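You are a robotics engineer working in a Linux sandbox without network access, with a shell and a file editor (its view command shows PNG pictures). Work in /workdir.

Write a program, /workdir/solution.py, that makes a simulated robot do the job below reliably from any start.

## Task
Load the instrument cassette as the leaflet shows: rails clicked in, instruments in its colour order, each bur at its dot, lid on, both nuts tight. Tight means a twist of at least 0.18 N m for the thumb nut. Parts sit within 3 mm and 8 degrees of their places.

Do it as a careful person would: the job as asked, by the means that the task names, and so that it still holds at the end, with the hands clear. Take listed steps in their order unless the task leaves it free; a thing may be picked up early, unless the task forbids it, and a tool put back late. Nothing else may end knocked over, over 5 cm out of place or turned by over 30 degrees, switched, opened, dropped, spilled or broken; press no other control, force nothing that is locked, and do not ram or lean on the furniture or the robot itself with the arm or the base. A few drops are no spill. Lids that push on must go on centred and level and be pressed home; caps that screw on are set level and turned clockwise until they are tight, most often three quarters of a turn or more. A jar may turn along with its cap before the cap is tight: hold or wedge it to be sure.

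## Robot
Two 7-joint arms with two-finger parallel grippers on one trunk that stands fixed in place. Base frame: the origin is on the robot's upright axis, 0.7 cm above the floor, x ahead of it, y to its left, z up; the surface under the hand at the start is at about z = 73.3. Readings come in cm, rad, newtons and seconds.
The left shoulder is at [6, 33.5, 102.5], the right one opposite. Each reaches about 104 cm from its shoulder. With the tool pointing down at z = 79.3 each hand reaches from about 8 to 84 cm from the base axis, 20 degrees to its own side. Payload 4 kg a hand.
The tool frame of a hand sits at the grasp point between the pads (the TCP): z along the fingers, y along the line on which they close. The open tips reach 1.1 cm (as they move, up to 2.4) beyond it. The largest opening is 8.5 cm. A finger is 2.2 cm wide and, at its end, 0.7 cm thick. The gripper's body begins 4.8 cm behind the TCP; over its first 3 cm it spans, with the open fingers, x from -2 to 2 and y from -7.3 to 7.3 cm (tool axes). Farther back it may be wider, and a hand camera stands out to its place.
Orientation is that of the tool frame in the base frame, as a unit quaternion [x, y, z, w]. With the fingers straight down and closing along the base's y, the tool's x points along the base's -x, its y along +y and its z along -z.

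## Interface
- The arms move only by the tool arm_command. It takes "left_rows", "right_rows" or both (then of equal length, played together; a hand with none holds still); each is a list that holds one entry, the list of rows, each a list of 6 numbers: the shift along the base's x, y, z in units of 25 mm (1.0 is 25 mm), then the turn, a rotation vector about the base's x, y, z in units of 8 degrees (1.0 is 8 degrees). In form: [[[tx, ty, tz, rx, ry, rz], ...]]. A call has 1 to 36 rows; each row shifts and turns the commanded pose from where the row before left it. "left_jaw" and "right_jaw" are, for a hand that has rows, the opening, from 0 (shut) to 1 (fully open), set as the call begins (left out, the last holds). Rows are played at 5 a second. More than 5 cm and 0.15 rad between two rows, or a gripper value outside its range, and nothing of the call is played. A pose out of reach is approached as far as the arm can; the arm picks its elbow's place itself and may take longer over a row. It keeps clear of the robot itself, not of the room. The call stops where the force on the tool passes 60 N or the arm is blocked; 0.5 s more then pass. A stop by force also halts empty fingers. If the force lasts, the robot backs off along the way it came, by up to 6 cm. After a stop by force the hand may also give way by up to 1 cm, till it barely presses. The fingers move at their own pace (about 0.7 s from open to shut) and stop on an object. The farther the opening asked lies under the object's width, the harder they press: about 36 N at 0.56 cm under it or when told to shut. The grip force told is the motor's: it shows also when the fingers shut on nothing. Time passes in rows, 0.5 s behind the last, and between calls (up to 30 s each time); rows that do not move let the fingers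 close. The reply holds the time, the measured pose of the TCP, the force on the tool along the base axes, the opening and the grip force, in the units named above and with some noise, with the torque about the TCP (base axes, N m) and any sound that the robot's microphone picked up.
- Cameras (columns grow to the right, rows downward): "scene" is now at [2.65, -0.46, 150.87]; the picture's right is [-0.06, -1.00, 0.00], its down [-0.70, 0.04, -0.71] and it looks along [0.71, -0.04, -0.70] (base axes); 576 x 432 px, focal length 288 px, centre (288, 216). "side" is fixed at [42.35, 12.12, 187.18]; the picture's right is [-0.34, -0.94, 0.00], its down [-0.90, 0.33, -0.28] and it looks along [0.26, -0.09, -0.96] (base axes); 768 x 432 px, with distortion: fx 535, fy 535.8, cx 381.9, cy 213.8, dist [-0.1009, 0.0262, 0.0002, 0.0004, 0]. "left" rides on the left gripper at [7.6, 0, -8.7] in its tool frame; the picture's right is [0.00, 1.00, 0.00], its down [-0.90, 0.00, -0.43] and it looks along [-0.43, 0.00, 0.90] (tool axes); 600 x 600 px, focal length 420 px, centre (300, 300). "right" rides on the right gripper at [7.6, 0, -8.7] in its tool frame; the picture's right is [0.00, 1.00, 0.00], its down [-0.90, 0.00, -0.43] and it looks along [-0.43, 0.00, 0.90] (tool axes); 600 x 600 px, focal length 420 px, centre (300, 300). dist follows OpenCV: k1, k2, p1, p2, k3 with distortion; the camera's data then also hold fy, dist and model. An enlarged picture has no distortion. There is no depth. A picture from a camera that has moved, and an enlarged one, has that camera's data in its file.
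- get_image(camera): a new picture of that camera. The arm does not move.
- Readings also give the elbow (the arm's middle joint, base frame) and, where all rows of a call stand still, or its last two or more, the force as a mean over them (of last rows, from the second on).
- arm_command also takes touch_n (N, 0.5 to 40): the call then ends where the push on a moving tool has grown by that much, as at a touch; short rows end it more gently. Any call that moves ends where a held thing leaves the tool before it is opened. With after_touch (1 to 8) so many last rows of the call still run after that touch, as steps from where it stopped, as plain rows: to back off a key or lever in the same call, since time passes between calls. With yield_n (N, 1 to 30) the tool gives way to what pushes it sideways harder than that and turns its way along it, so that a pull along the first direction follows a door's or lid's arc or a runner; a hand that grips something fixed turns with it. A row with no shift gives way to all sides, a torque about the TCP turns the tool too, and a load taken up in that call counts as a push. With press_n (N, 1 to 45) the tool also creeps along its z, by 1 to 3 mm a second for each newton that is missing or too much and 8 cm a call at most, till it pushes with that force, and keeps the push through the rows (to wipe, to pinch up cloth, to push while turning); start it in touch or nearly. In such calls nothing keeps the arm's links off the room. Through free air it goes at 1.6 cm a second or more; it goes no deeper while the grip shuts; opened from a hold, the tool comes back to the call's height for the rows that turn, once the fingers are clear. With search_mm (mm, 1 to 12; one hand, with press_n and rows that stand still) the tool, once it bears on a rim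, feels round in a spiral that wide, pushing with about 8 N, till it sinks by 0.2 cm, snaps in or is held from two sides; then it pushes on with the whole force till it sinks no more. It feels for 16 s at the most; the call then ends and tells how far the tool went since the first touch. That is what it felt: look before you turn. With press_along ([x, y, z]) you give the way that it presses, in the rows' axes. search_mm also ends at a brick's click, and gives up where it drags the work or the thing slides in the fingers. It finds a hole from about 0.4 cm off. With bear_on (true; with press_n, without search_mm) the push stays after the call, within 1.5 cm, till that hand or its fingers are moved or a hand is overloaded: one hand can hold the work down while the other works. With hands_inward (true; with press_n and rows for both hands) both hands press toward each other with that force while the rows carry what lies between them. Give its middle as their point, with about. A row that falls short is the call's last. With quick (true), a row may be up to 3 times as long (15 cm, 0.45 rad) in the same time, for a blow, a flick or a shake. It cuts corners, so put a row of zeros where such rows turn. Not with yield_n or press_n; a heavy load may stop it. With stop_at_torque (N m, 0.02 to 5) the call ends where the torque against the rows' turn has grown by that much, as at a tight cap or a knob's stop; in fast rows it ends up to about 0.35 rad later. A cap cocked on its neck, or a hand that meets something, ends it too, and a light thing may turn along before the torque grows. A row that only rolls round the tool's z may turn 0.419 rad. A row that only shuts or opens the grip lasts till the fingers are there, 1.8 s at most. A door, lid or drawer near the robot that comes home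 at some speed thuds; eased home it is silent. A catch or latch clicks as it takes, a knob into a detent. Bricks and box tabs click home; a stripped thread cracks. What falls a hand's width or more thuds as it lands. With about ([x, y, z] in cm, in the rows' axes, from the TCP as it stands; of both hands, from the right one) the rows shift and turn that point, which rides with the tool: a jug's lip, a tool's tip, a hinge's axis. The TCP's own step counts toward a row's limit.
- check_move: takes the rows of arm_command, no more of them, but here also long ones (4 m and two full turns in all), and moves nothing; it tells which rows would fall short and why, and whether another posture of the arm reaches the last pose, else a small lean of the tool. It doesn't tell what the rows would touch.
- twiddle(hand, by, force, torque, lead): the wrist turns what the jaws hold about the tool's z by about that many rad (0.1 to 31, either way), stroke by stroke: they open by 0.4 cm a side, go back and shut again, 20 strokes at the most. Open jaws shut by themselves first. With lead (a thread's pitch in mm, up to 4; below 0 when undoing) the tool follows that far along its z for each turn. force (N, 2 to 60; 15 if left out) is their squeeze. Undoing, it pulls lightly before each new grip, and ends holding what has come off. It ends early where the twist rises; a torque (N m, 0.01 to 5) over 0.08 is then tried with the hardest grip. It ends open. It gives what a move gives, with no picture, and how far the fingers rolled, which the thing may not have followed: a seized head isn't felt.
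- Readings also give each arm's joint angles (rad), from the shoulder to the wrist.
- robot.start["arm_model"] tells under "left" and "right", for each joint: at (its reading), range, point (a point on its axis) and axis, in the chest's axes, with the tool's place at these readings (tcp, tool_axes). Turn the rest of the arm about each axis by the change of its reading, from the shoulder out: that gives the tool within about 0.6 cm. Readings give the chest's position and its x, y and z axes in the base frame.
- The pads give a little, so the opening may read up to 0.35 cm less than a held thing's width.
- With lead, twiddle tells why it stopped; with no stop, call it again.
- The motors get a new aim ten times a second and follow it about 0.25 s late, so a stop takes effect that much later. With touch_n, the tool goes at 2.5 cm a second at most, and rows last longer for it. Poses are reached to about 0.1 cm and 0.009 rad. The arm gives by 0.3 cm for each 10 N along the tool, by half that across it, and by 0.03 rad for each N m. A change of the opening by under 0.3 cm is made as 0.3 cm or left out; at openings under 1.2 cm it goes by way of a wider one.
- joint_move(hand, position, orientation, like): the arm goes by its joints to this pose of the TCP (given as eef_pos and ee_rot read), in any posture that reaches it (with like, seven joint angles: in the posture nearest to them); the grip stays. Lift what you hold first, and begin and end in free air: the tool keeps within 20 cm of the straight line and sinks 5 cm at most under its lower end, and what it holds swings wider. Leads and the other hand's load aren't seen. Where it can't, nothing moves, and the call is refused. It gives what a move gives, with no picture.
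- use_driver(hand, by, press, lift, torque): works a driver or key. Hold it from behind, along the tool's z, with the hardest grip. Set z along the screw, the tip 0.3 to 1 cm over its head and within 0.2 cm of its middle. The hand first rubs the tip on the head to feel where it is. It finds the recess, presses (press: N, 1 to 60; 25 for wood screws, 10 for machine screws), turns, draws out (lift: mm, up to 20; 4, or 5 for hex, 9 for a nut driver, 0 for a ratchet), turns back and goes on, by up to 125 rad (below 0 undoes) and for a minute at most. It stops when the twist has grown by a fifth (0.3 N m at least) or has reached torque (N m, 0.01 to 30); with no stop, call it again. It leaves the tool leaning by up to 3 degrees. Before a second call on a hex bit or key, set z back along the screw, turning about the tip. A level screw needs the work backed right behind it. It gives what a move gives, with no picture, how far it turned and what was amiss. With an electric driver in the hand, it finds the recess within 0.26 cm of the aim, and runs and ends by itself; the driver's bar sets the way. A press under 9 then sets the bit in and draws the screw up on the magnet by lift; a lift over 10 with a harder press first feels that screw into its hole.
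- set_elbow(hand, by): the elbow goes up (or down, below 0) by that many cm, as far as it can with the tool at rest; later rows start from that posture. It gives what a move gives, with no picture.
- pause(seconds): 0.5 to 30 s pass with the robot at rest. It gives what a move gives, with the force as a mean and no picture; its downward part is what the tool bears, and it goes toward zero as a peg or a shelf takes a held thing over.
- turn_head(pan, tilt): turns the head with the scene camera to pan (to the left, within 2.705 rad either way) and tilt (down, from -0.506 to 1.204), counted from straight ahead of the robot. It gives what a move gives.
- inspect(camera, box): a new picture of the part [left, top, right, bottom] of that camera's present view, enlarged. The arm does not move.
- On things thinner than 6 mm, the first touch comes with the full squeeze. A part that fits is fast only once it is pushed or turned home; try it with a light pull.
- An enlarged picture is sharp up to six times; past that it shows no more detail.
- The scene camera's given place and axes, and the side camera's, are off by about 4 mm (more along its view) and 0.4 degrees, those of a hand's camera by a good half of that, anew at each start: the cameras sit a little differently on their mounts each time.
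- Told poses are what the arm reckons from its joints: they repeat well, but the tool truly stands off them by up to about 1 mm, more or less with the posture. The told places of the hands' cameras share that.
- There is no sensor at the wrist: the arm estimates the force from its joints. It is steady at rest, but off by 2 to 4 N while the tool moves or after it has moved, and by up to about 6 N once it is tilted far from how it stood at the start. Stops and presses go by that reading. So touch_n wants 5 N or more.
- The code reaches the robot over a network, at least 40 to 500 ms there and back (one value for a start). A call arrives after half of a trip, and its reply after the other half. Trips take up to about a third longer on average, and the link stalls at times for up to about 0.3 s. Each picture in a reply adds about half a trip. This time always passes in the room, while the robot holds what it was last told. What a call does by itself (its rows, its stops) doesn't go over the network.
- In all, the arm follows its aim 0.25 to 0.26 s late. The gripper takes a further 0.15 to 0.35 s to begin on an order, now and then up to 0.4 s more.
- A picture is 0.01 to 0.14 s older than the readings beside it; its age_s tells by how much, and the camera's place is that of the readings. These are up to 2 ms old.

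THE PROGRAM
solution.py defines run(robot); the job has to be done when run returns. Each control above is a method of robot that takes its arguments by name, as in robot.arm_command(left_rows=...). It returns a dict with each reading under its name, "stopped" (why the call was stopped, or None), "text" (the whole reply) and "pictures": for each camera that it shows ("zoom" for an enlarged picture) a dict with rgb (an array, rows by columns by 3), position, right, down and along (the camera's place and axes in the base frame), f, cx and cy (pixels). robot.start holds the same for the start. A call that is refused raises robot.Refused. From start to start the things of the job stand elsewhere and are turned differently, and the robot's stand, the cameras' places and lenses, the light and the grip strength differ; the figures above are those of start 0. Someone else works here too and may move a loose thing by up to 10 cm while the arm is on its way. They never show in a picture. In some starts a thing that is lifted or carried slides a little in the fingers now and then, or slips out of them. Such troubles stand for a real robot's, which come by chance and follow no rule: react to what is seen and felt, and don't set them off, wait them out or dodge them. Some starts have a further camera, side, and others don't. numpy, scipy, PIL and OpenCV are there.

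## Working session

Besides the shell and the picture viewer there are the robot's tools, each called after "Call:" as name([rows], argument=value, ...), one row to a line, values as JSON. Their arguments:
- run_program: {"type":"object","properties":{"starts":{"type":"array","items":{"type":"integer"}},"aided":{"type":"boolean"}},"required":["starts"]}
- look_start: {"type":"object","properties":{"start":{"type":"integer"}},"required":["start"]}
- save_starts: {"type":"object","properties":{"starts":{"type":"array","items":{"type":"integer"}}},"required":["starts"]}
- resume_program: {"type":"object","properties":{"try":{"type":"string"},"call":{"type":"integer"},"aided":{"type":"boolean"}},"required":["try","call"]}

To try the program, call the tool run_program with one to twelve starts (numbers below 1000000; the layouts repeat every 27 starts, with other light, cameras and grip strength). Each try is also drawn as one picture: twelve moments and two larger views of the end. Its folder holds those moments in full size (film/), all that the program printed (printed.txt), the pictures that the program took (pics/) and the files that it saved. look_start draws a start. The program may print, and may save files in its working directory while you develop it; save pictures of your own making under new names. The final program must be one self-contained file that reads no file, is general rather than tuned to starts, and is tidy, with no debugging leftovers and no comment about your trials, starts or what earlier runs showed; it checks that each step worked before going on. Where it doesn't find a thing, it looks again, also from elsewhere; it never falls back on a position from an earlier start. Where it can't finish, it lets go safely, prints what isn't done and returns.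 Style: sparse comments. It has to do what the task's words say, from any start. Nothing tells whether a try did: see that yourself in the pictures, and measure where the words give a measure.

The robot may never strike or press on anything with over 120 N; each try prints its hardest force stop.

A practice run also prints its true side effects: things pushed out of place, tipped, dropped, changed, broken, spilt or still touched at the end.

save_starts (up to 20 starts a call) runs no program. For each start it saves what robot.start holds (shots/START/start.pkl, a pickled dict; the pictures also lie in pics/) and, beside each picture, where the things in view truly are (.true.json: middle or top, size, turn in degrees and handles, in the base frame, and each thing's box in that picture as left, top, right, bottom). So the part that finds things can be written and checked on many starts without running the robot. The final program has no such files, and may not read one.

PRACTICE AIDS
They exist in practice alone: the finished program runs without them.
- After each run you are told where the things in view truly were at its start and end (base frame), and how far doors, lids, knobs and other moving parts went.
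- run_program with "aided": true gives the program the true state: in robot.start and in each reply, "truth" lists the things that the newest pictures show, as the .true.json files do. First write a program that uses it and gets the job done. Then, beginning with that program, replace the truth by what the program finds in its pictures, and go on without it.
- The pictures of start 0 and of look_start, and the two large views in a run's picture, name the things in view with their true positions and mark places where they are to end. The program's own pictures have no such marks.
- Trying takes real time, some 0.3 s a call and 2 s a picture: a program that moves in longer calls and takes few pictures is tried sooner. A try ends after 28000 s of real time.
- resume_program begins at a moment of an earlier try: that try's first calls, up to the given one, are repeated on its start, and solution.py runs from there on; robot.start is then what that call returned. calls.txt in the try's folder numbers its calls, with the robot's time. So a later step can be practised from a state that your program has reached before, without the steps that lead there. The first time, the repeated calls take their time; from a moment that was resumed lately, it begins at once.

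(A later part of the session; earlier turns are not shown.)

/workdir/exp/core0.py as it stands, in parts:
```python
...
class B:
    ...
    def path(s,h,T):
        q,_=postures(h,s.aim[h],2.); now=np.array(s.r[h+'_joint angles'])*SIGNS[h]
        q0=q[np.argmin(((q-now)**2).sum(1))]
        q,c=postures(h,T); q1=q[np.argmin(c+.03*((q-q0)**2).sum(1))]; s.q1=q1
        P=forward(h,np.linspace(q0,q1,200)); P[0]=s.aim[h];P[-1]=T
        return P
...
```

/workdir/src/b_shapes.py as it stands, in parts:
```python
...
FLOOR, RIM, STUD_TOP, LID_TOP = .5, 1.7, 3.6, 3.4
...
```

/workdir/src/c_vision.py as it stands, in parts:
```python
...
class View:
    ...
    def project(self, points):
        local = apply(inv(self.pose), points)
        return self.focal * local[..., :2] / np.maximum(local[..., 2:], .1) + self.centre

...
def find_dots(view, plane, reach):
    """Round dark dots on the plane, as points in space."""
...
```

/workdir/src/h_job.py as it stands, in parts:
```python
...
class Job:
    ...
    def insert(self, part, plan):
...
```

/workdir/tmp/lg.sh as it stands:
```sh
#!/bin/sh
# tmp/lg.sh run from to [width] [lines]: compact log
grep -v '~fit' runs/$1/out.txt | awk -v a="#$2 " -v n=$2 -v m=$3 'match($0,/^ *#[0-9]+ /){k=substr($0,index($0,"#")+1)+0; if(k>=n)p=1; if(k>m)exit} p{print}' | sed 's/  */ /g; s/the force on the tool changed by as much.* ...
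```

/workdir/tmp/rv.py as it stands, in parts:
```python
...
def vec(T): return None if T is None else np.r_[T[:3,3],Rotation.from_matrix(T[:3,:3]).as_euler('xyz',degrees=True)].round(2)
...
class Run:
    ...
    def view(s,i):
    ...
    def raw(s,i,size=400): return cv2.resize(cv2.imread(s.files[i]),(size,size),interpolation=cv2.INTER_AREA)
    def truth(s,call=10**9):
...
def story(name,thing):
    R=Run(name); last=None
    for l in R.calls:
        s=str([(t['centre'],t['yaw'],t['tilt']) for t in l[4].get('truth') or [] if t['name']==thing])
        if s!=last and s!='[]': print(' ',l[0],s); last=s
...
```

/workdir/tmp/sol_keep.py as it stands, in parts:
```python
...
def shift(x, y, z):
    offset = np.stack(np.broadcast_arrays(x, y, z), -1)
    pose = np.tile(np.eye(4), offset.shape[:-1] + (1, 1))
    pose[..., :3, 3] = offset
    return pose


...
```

```bash
cd /workdir && ls shots | tr '\n' ' '; cat tmp/truth.py | head -30; cat > tmp/i2.py <<'E'
exec(open('tmp/rv.py').read())
R=Run('017_start39')
T=R.truth(100)
for k,v in T.items():
    for t in v:
        if 'bur' in k or 'board' in k or 'rack' in k or 'tray' in k: print(k,{a:b for a,b in t.items() if a in('centre','size','yaw','tilt')})
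print(list(T))
E
python3 tmp/i2.py | cut -c1-420
```

```text
0 1 10 11 12 13 14 15 16 17 18 19 2 20 21 22 23 24 25 26 27 28 3 4 5 6 7 8 9 import json,glob,sys
def truth(s):
    out={}
    for f in sorted(glob.glob(f'/workdir/shots/{s}/pics/*.true.json')):
        for t in json.load(open(f))['things']:
            out[(t['name'],tuple(t['centre']))]=t
    return sorted(out.values(),key=lambda t:t['name'])
if __name__=='__main__':
    for s in range(29):
        T=truth(s)
        def f(n): return ' '.join(f"{t['centre']}y{t['yaw']:.0f}t{t['tilt']}".replace(' ','') for t in T if t['name']==n)
        print(s,len(T),'cas',f('instrument cassette'),'lid',f('cassette lid'),'blk',f('bur block'),'rail',f('silicone rail'))
    from collections import Counter
    c=Counter((t['name'],tuple(t['size'])) for s in range(27) for t in truth(s))
    for k,v in sorted(c.items()): print(k,v)
tapered bur {'centre': [71.1, -28.1, 74.7], 'size': [1.0, 1.0, 3.5], 'yaw': -5.0, 'tilt': 93}
diamond bur {'centre': [79.1, -49.4, 73.8], 'size': [1.0, 1.0, 3.5], 'yaw': 55.0, 'tilt': 90}
ceramic bur {'centre': [71.8, -41.8, 74.5], 'size': [1.0, 1.0, 3.5], 'yaw': -174.0, 'tilt': 83}
coarse sanding bur {'centre': [73.4, -33.5, 76.0], 'size': [1.3, 1.3, 3.6], 'yaw': 5.0, 'tilt': 0}
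fine sanding bur {'centre': [76.7, -26.6, 73.9], 'size': [1.1, 1.1, 3.5], 'yaw': -4.0, 'tilt': 90}
polishing bur {'centre': [69.5, -38.7, 74.6], 'size': [1.0, 1.0, 3.6], 'yaw': 0.0, 'tilt': 90}
bur block {'centre': [62.6, -3.7, 76.1], 'size': [13.4, 2.2, 1.5], 'yaw': -79.0, 'tilt': 3}
cassette left board {'centre': [60.5, 27.1, 74.2], 'size': [26.8, 27.0, 1.8], 'yaw': -92.0, 'tilt': 0}
cassette right board {'centre': [62.2, -34.9, 74.3], 'size': [26.8, 27.0, 2.0], 'yaw': -88.0, 'tilt': 0}
['instrument cassette', 'tapered bur', 'diamond bur', 'ceramic bur', 'coarse sanding bur', 'fine sanding bur', 'polishing bur', 'bur block', 'blunt probe', 'small curette', 'groove file', 'edge lifter', 'packing spatula', 'cassette lid', 'silicone rail', 'thumb nut', 'cassette left board', 'cassette right board', 'cassette leaflet']
```

```bash
cd /workdir && cat > tmp/i3.py <<'E'
import sys; sys.path.insert(0,'tmp')
from truth import truth
import numpy as np
for s in range(27):
    T=truth(s); b=[t for t in T if t['name']=='cassette right board'][0]
    a=np.radians(b['yaw']+90); out=[]
    for t in T:
        if t['name'].endswith(' bur') and t['tilt']<40:
            d=np.array(t['centre'])-b['centre']
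            out.append(f"{t['name'].split()[0]}({d[0]*np.cos(a)+d[1]*np.sin(a):.2f},{-d[0]*np.sin(a)+d[1]*np.cos(a):.2f},{d[2]:.1f},t{t['tilt']})")
    print(s,*out)
E
python3 tmp/i3.py; cat > tmp/i4.py <<'E'
exec(open('tmp/rv.py').read())
R=Run('017_start39')
cv2.imwrite('tmp/m.png',np.hstack([R.raw(197,700),R.raw(198,700)]))
E
python3 tmp/i4.py
```

```text
Traceback (most recent call last):
  File "/workdir/tmp/i3.py", line 5, in <module>
    T=truth(s); b=[t for t in T if t['name']=='cassette right board'][0]
                  ~~~~~~~~~~~~~~~~~~~~~~~~~~~~~~~~~~~~~~~~~~~~~~~~~~~^^^
IndexError: list index out of range
```

View /workdir/tmp/m.png

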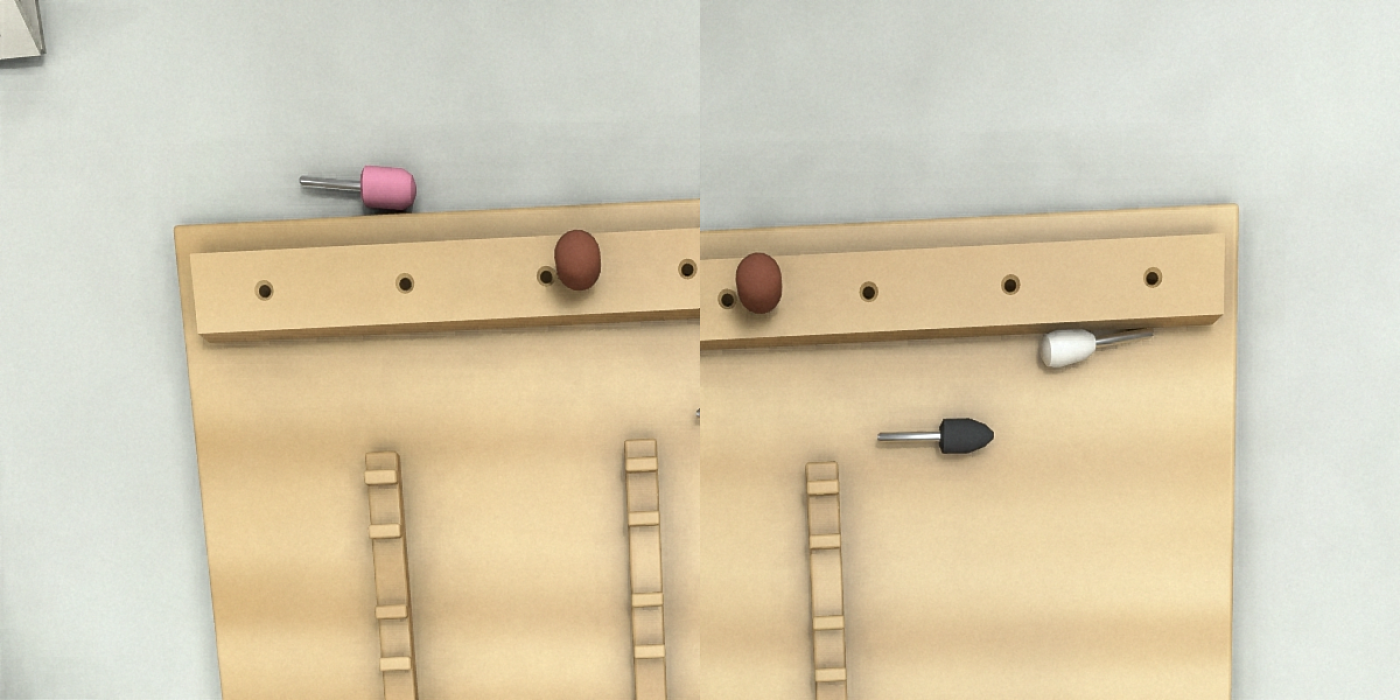

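```bash
cd /workdir && cat > tmp/i3.py <<'E'
import sys; sys.path.insert(0,'tmp')
from truth import truth
import numpy as np
for s in range(27):
    T=truth(s); b=[t for t in T if t['name']=='cassette right board']
    out=[]
    for t in T:
        if t['name'].endswith(' bur') and (t['tilt']<70 or t['tilt']>115):
            if b:
                a=np.radians(b[0]['yaw']+90);d=np.array(t['centre'])-b[0]['centre']
                out.append(f"{t['name'].split()[0]}({d[0]*np.cos(a)+d[1]*np.sin(a):.2f},{-d[0]*np.sin(a)+d[1]*np.cos(a):.2f},{d[2]:.1f},t{t['tilt']})")
            else: out.append(f"{t['name'].split()[0]}{t['centre']}t{t['tilt']}")
    print(s,len(b),sum(t['name'].endswith(' bur') for t in T),*out)
E
python3 tmp/i3.py; ls runs | tr '\n' ' '
```

```text
0 0 6 coarse[79.4, -27.2, 75.9]t0 fine[80.5, -18.8, 75.9]t0
1 0 6 coarse[74.2, -22.5, 75.9]t0 diamond[73.7, -35.1, 75.8]t0 fine[74.5, -14.1, 75.8]t0 polishing[74.0, -26.7, 75.9]t0
2 0 6 fine[73.4, -20.4, 76.1]t0
3 0 6
4 0 6 fine[72.3, -24.3, 77.3]t0 polishing[71.3, -36.8, 77.4]t0
5 0 6 diamond[72.2, -44.5, 76.2]t0
6 0 6 polishing[72.9, -19.5, 75.6]t0
7 0 6 ceramic[79.3, -34.4, 77.1]t0 polishing[79.6, -30.2, 77.1]t0 tapered[80.1, -21.8, 77.1]t0
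8 0 6 ceramic[72.3, -45.9, 76.9]t0 polishing[72.4, -41.7, 76.9]t0
9 0 6 coarse[72.2, -34.2, 76.3]t0
10 0 6 coarse[79.4, -26.2, 76.1]t0 tapered[79.6, -22.0, 76.0]t0
11 0 6 coarse[76.7, -25.0, 75.7]t0 fine[76.7, -16.6, 75.7]t0
12 0 6 coarse[73.4, -33.5, 77.7]t0
13 0 6
14 0 6 tapered[80.6, -33.4, 77.4]t0
15 0 6 ceramic[73.9, -38.1, 76.3]t0 coarse[74.8, -29.8, 76.3]t0
16 0 6 coarse[76.1, -22.6, 77.5]t0
17 0 6
18 0 6 ceramic[76.6, -20.7, 77.4]t0
19 0 6
20 0 6 polishing[73.5, -24.0, 76.8]t0 tapered[73.4, -15.6, 76.8]t0
21 0 6 tapered[72.3, -29.1, 76.0]t0
22 0 6 tapered[78.8, -17.0, 77.2]t0
23 0 6 ceramic[79.8, -35.3, 76.4]t0 diamond[78.8, -41.3, 76.4]t4 tapered[79.3, -22.7, 76.4]t0
24 0 6 tapered[75.5, -17.2, 76.1]t0
25 0 6 polishing[79.9, -35.1, 77.0]t0 tapered[80.0, -26.7, 76.9]t0
26 0 6 coarse[74.9, -32.1, 77.1]t0 fine[75.5, -23.8, 77.0]t0
003_start0 004_start1 004_start100 004_start2 004_start27 004_start3 004_start5000 004_start7 004_start77777 005_start0 006_start2 007_start9 008_start0 008_start14 008_start18 008_start2 008_start22 008_start26 009_start0 009_start1 009_start15 009_start2 010_start0 010_start1 010_start7 011_start1 011_start7 011_start9 012_start13 012_start3 012_start6 013_start6 014_start1 014_start9 015_start1 015_start13 015_start16 015_start17 015_start19 015_start20 015_start3 015_start6 015_start9 016_start0 016_start10 016_start11 016_start13 016_start17 016_start2 016_start4 016_start5 016_start7 016_start8 017_start13 017_start35 017_start39 017_start41 017_start42 017_start45 017_start48 017_start49 017_start50 017_start51 017_start52 017_start53 
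```

```bash
cd /workdir && grep -h 'Setback' runs/01[67]_*/out.txt | sed 's/^ *//; s/[0-9.]\+/N/g; s/the [a-z]* bur/the X bur/; s/the [a-z]* instrument/the X instrument/' | cut -c1-230 | sort | uniq -c | sort -rn | head -30; grep -n 'passed its' runs/017_start45/out.txt | head -3 | cut -c1-420
```

```text
    176 !! Setback the left arm does not reach there
     40 !! Setback the fingers met something on the way to the X bur
     36 !! Setback no second search
     32 !! Setback the fingers did not close on the X bur
     27 !! Setback stopped in row N (right hand): the held thing left the tool; the commanded pose is now the measured one
     20 !! Setback there is no way to grip the X bur
     17 !! Setback stopped in row N (left hand): the held thing left the tool; the commanded pose is now the measured one
     14 !! Setback the right nut is no longer where it was
     14 !! Setback stopped in row N (right hand): the force on the tool passed its limit at N N (the readings are from after the stop); the commanded pose is now the measured one
      8 !! Setback the cassette has moved
      6 !! Setback the X instrument has slid in the fingers
      6 !! Setback the X bur is no longer where it was
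      5 !! Setback stopped in row N (left hand): the force on the tool passed its limit at N N (the readings are from after the stop); the commanded pose is now the measured one
      4 !! Setback the X bur is not in sight
      4 !! Setback the X bur has slid in the fingers
      2 !! Setback there is no way to grip the left rail
      2 !! Setback there is no way to grip the bur block
      2 !! Setback the right nut is not in sight
      2 !! Setback the left rail is no longer where it was
      2 !! Setback the left rail has slid in the fingers
      2 !! Setback the fingers met something on the way to the left rail
      2 !! Setback the fingers did not close on the left rail
      2 !! Setback the bur block is no longer where it was
328:     #71 127s l rows=20 touch_n=40 [51.52 19.48 77.34] F [-2.7  4.1  4.7] w 3.44 36.5 rel 0.03 0.15 -0.07 |2.0 0.1 179.7 heard: snap stops so far: 1, the hardest at 63 N stopped in row 10 (left hand): the force on the tool passed its limit at 63 N (the readings are from after the stop); the commanded pose is now the measured one
329:   !! Setback stopped in row 10 (left hand): the force on the tool passed its limit at 63 N (the readings are from after the stop); the commanded pose is now the measured one
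330:  !! Setback stopped in row 10 (left hand): the force on the tool passed its limit at 63 N (the readings are from after the stop); the commanded pose is now the measured one
```

```bash
cd /workdir && n=$(grep -m1 -B1 'does not reach' runs/017_start50/out.txt | grep -o '#[0-9]*' | head -1 | tr -d '#'); echo $n; tmp/lg.sh 017_start50 $((n-22)) $((n+4)) 200 60
```

```text
63
 #41 98s l rows=18 jaw=0.44 [43.16 27.86 79.87] F [-1.2 1.2 3.7] w 3.84 0.0
 #43 100s l rows=6 jaw=0.44 [43.45 27.6 78.71] F [-1. 0.3 3.7] w 3.84 0.0
 #44 103s l rows=7 touch_n=8 [43.44 27.58 77.1 ] F [-1.9 0.6 3.5] w 3.84 0.1
 #45 105s l rows=4 jaw=0.00 [43.45 27.57 77.14] F [-1. 0.1 4. ] w 0.0 26.1 STOP 4 (left hand): the held thing left the tool
 !! Setback STOP 4 (left hand): the held thing left the tool
 #46 107s l rows=3 jaw=0.05 [43.45 27.56 77.14] F [-0.7 -0.7 4. ] w 0.41 0.0
 #47 109s l rows=8 [43.5 27.58 85.11] F [-2.3 1.4 3.9] w 0.41 0.0
 #48 113s r rows=14 jaw=1.00 [59.95 -6.01 94.53] F [-0.7 1.3 0.1] w 8.53 0.0
 grid275 V19 <59.97 -0.69 74.68 |0.0 -0.0 0.1> d<-0.03 0.03 -0.03 |0.0 -0.0 0.0>
 > load right rail
 > examine right rail
 #50 117s l rows=13 jaw=1.00 [39.44 33.37 87.05] F [ 0.8 -0.9 0.3] w 8.53 0.2
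 > offset right rail
 < offset [37.15,0.72,101.62] 0.0s
 #52 120s l rows=6 [43.86 23.28 87.08] F [-0.3 -0.5 0. ] w 8.53 0.1
 > offset right rail
 < offset [37.56,0.59,96.08] 0.0s
 < examine True 9.8s
 > offset right rail
 < offset [37.57,0.79,95.79] 0.0s
 > best
 < best Plan(right c3.4 w3.5 g<0.00 1.93 2.57 |180.0 45.0 90.0> t<41.65 27.17 77.35 |-178.5 -44.7 127.8> to<58.29 -6.63 77.74 |180.0 45.0 -89.9>) 0.0s
 > post_watcher right right rail
 #54 126s r rows=19 [ 38.05 -47.92 100.49] F [ 0.4 0. -0.2] w 8.53 0.0
 #55 130s l rows=18 jaw=1.00 [39.95 -4.53 86.94] F [ 1.7 -3.6 2.9] w 8.53 0.1
 > take right rail
 #56 136s r rows=25 jaw=0.44 [41.66 27.14 79.79] F [-0.6 2.2 -1.4] w 3.84 0.1
 #58 138s r rows=5 jaw=0.44 [41.53 27.52 78.84] F [-1.3 1.9 -0.9] w 3.84 0.1
 #59 141s r rows=7 touch_n=8 [41.53 27.5 77.33] F [0.5 0.8 1.2] w 3.81 0.0
 #60 143s r rows=4 jaw=0.00 [41.53 27.51 77.29] F [-0.8 2. 0.8] w 3.33 35.1
 #61 145s r rows=6 [41.52 27.52 78.89] F [ 1. 2.3 -1.2] w 3.33 34.4
 > insert right rail
 grid301 V23 <59.79 -0.99 73.99 |-0.4 0.6 0.4> d<-0.18 -0.29 -0.69 |-0.4 0.6 0.3>
 !! Setback the cassette has moved
 > set_aside right
 > put_down right
 #63 147s l rows=27 [50.95 -8.14 88.92] F [ 0.4 -2.7 1.6] w 8.53 0.1 left hand out of reach, approached as far as the arm can: row 4 (row 4: the arm would meet the other arm; short by 0.5 cm and 0.017
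 !! Setback the left arm does not reach there
 > set_aside right
 > put_down right
 #64 148s l rows=22 [50.92 -8.15 88.88] F [ 0.3 -2.8 1.6] w 8.53 0.0 left hand out of reach, approached as far as the arm can: row 1 (row 1: the arm would meet the other arm; short by 4.4 cm and 0.122
 !! Setback the left arm does not reach there
 > set_aside right
 > put_down right
 #65 149s l rows=22 [50.93 -8.16 88.89] F [ 0.3 -2.8 1.5] w 8.53 0.1 left hand out of reach, approached as far as the arm can: row 1 (row 1: the arm would meet the other arm; short by 4.4 cm and 0.122
 !! Setback the left arm does not reach there
 > set_aside right
 > put_down right
 #66 150s l rows=22 [50.93 -8.16 88.89] F [ 0.3 -2.7 1.6] w 8.53 0.0 left hand out of reach, approached as far as the arm can: row 1 (row 1: the arm would meet the other arm; short by 4.4 cm and 0.122
 !! Setback the left arm does not reach there
 > set_aside right
 > put_down right
 #67 151s l rows=22 [50.93 -8.16 88.89] F [ 0.3 -2.6 1.6] w 8.53 0.0 left hand out of reach, approached as far as the arm can: row 1 (row 1: the arm would meet the other arm; short by 4.4 cm and 0.122
 !! Setback the left arm does not reach there
 > set_aside right
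 > put_down right
```

```bash
cd /workdir && grep -h 'grid' runs/017_start50/out.txt | head -12 | cut -c1-150; cat > tmp/i4.py <<'E'
exec(open('tmp/rv.py').read())
R=Run('017_start50')
f=R.F[301]; v=R.view(f['views'][0])
im=cv2.imread(R.files[23])
d=find_dots(v,f['pose']@shift(0,0,FLOOR),13)
for u in v.project(d): cv2.circle(im,tuple(np.int32(u.round())),2,(0,0,255),-1)
print(vec(v.pose),im.shape,len(d))
cv2.imwrite('tmp/m.png',im)
E
python3 tmp/i4.py; grep -h 'grid' runs/01[67]*/out.txt | grep -o 'd<.*>' | tr -d 'd<>|' | awk '{d=sqrt($1*$1+$2*$2+$3*$3); if(d<1.5) h[int(d*10)]++} END{for(i=0;i<15;i++) printf "%d:%d ",i,h[i]; print ""}'
```

```text
    grid0 V2 <62.25 -0.06 74.62 |0.0 0.3 0.1> d<-5.19 -4.04 1.32 |0.0 0.3 0.1>
     grid49 V5 <68.91 38.73 75.31 |-0.1 -0.1 1.3> d<-0.03 -0.05 0.36 |-0.1 -0.1 -0.6>
    grid70 V6 <60.17 -0.84 74.87 |-0.2 0.0 0.0> d<-2.27 -0.81 0.33 |-0.2 0.0 -0.1>
   grid275 V19 <59.97 -0.69 74.68 |0.0 -0.0 0.1> d<-0.03 0.03 -0.03 |0.0 -0.0 0.0>
     grid301 V23 <59.79 -0.99 73.99 |-0.4 0.6 0.4> d<-0.18 -0.29 -0.69 |-0.4 0.6 0.3>
[  34.52    1.7    95.01 -155.83  -45.1   -60.39] (600, 600, 3) 359
0:945 1:603 2:122 3:35 4:9 5:20 6:7 7:2 8:2 9:2 10:0 11:0 12:0 13:1 14:0 
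```

View /workdir/tmp/m.png

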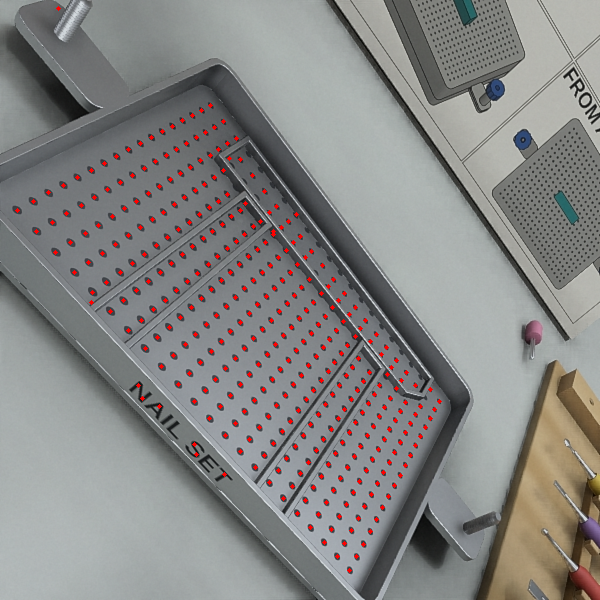

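```bash
cd /workdir && grep -n 'load brown\|best Plan\|Setback\|load pink\|make_room\|stroke' runs/017_start13/out.txt | awk '/load brown/{p=1} /load pink/{if(p)exit} p' | sed 's/  */ /g' | cut -c1-190 | uniq | head -40; grep 'fit.* pink' runs/017_start13/out.txt | sort -t, -k2 | awk -F'>,' '$2+0>.72' | head -5 | cut -c1-150; cat > tmp/i4.py <<'E'
exec(open('tmp/rv.py').read())
story('017_start13','coarse sanding bur'); print(); story('017_start13','fine sanding bur'); print(); story('017_start13','cassette right board')
E
python3 tmp/i4.py | head -40; grep 'fit.* wood' runs/017_start13/out.txt | tail -2
```

```text
945: > load brown bur
966: < best Plan(right c3.7 w1.3 g<-1.75 -0.00 2.53 |180.0 -90.0 0.0> t<75.94 -22.82 78.04 |180.0 -2.7 -65.2> to<43.45 -6.25 77.26 |180.0 0.0 45.0>) 1.4s
972: !! Setback the fingers met something on the way to the brown bur
973: !! Setback the fingers met something on the way to the brown bur
979: > load brown bur
1000: < best Plan(right c3.8 w1.3 g<-1.75 0.00 2.53 |0.0 90.0 0.0> t<76.03 -22.94 78.02 |180.0 -1.1 114.8> to<42.92 -6.09 77.26 |-180.0 0.0 -90.0>) 1.2s
1006: !! Setback the fingers met something on the way to the brown bur
1007: !! Setback the fingers met something on the way to the brown bur
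1013: > load brown bur
1034: < best Plan(right c4.8 w1.3 g<-1.99 0.00 2.18 |-0.0 62.0 -0.0> t<76.14 -22.60 78.27 |180.0 26.4 114.8> to<42.65 -6.56 77.50 |180.0 28.0 -45.0>) 1.3s
1040: !! Setback the fingers met something on the way to the brown bur
1041: !! Setback the fingers met something on the way to the brown bur
1047: > load brown bur
1068: < best Plan(right c5.0 w1.3 g<-1.99 -0.00 2.18 |-0.0 -62.0 180.0> t<76.11 -22.54 78.26 |-180.0 -27.4 -65.4> to<42.65 -6.55 77.50 |180.0 -28.0 135.0>) 1.3s
1074: !! Setback the fingers met something on the way to the brown bur
1075: !! Setback the fingers met something on the way to the brown bur
1081: > load brown bur
1102: < best Plan(left c6.4 w1.3 g<-1.84 0.00 1.61 |0.0 -46.0 180.0> t<75.90 -21.96 78.10 |180.0 -44.4 -66.1> to<42.80 -6.71 77.35 |180.0 -44.0 -45.0>) 1.3s
1109: !! Setback the fingers met something on the way to the brown bur
1110: !! Setback the fingers met something on the way to the brown bur
1116: > load brown bur
1137: < best Plan(left c6.0 w1.3 g<-1.94 0.00 1.89 |0.0 -54.0 180.0> t<75.91 -22.11 78.19 |180.0 -39.0 -65.2> to<42.99 -6.86 77.45 |180.0 -36.0 -45.0>) 2.2s
1153: > load brown bur
1175: < best Plan(right c1.7 w1.3 g<-1.94 -0.00 3.17 |180.0 -54.0 -0.0> t<43.88 -7.75 77.40 |180.0 37.3 -45.4> to<62.09 -1.17 79.10 |180.0 -54.0 37.3>) 0.1s
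       ~fit176 pink [V10] [<78.82 -23.73 75.16 |0.3 84.0 117.2>,0.81]
       ~fit177 pink [V10] [<78.82 -23.75 75.15 |-3.5 88.2 112.3>,0.81]
       ~fit178 pink [V10] [<78.83 -23.55 74.93 |-180.0 78.2 -66.9>,0.85]
       ~fit510 pink [V188] [<76.18 -18.81 76.15 |-0.0 89.8 -50.9>,0.88]
       ~fit173 pink [V10] [<76.49 -19.00 75.06 |0.4 84.5 -63.9>,0.94]
  3 [([75.7, -22.2, 76.2], 25.0, 90)]
  389 [([75.9, -22.1, 76.2], 24.0, 90)]
  445 [([42.8, -6.8, 75.4], 45.0, 90)]
  455 [([42.8, -6.7, 76.9], 45.0, 90)]
  457 [([63.5, 0.0, 79.5], 116.0, 1)]
  468 [([63.7, 0.1, 77.4], 117.0, 5)]
  538 [([63.7, 0.1, 77.4], 118.0, 5)]
  638 [([63.7, 0.0, 77.4], 118.0, 5)]

  3 [([77.1, -20.7, 76.1], 23.0, 90)]
  377 [([77.3, -20.6, 76.1], 23.0, 90)]
  389 [([77.2, -20.7, 76.1], 24.0, 90)]
  401 [([77.3, -20.6, 76.1], 24.0, 90)]
  413 [([77.4, -20.6, 76.1], 23.0, 90)]
  426 [([77.3, -20.5, 76.1], 32.0, 90)]
  445 [([77.2, -20.1, 76.1], 39.0, 90)]
  488 [([43.0, -6.8, 75.3], 135.0, 90)]
  498 [([42.9, -6.8, 76.8], 135.0, 90)]
  500 [([62.8, -2.0, 79.6], 49.0, 0)]
  511 [([62.8, -1.9, 77.3], 50.0, 4)]
  538 [([62.8, -2.0, 77.3], 50.0, 5)]
  706 [([62.8, -2.1, 77.3], 50.0, 5)]

       ~fit74 wood [V9] [<69.07 -29.61 74.79 |0.0 0.0 5.3>,0.92]
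       ~fit88 wood [V10,V11] [<69.04 -29.34 74.78 |0.0 0.0 5.2>,0.83]
```

```bash
cd /workdir && grep -l 'no way to grip the left rail' runs/01[67]*/out.txt; grep -B22 -m1 'no way to grip the bur block' runs/017_start41/out.txt | grep -v '~fit.*,0\.[0-6]' | sed 's/  */ /g' | cut -c1-170;  grep -A70 -m1 'no way to grip the bur block' runs/017_start41/out.txt | grep 'best Plan\|fit.*,0\.[89]' | sed 's/  */ /g' | cut -c1-170;cat > tmp/i4.py <<'E'
exec(open('tmp/rv.py').read())
story('017_start41','bur block')
E
python3 tmp/i4.py | head -6
```

```text
runs/017_start45/out.txt
 ~fit240 blue [V35,V36] [<68.34 -52.98 75.34 |112.7 -3.1 10.5>,0.71]
 ~fit241 blue [V35,V36] [<68.84 -54.30 74.77 |68.0 2.9 -169.5>,0.70]
 ~fit242 blue [V35,V36] [<68.57 -53.67 75.72 |179.3 -3.0 10.5>,0.70]
 ~fit244 blue [V35,V36] [<68.66 -54.33 74.74 |-67.6 -3.1 10.4>,0.79]
 ~fit245 blue [V35,V36] [<68.39 -52.97 75.30 |-111.5 3.1 -169.5>,0.73]
 ~fit246 blue [V35,V36] [<68.65 -53.62 74.25 |1.8 -3.2 10.5>,0.76]
 ~fit250 blue [V35,V36] [<68.58 -53.67 75.73 |179.7 -2.9 10.4>,0.70]
 ~fit252 blue [V35,V36] [<68.68 -54.33 74.75 |-68.6 -3.1 10.6>,0.78]
 ~fit253 blue [V35,V36] [<68.39 -52.97 75.31 |-112.1 3.0 -169.5>,0.71]
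 < examine True 11.1s
 > offset bur block
 < offset [44.51,1.50,100.52] 0.0s
 > best
 > make_room bur block
 < make_room False 0.0s
 > stroke
 !! Setback there is no way to grip the bur block
 ~fit255 blue [V38] [<68.50 -53.34 74.61 |13.5 -3.5 10.5>,0.86]
 ~fit269 blue [V38,V39] [<68.70 -54.30 74.77 |-67.2 -3.0 10.5>,0.81]
 ~fit271 blue [V38,V39] [<68.52 -53.53 74.45 |4.2 -2.6 10.4>,0.83]
 ~fit277 blue [V38,V39] [<68.71 -54.30 74.80 |-67.3 -3.2 10.5>,0.80]
 < best Plan(right c0.1 w2.2 g<-0.00 -0.00 3.13 |180.0 0.0 0.0> t<68.42 -53.78 77.57 |-175.8 -2.6 10.4> to<69.83 -9.22 77.70 |180.0 0.0 87.7>) 0.0s
 ~fit279 blue [V40] [<68.38 -53.58 74.45 |4.2 -2.6 10.6>,0.92]
 ~fit283 blue [V43,V45] [<69.86 -9.07 76.05 |2.4 -0.3 87.5>,0.81]
 ~fit284 blue [V43,V45] [<69.76 -9.06 76.12 |6.6 -0.1 87.5>,0.94]
 ~fit285 blue [V43,V45] [<69.78 -9.05 76.10 |6.0 -0.3 87.5>,0.95]
  3 [([68.4, -53.6, 75.3], -169.0, 14)]
  96 [([68.4, -53.7, 76.8], -170.0, 9)]
  98 [([69.9, -9.2, 76.8], -92.0, 4)]
  110 [([69.8, -9.2, 75.2], -92.0, 0)]
  138 [([69.9, -9.3, 75.2], -92.0, 0)]
  282 [([69.9, -9.2, 75.2], -92.0, 0)]
```

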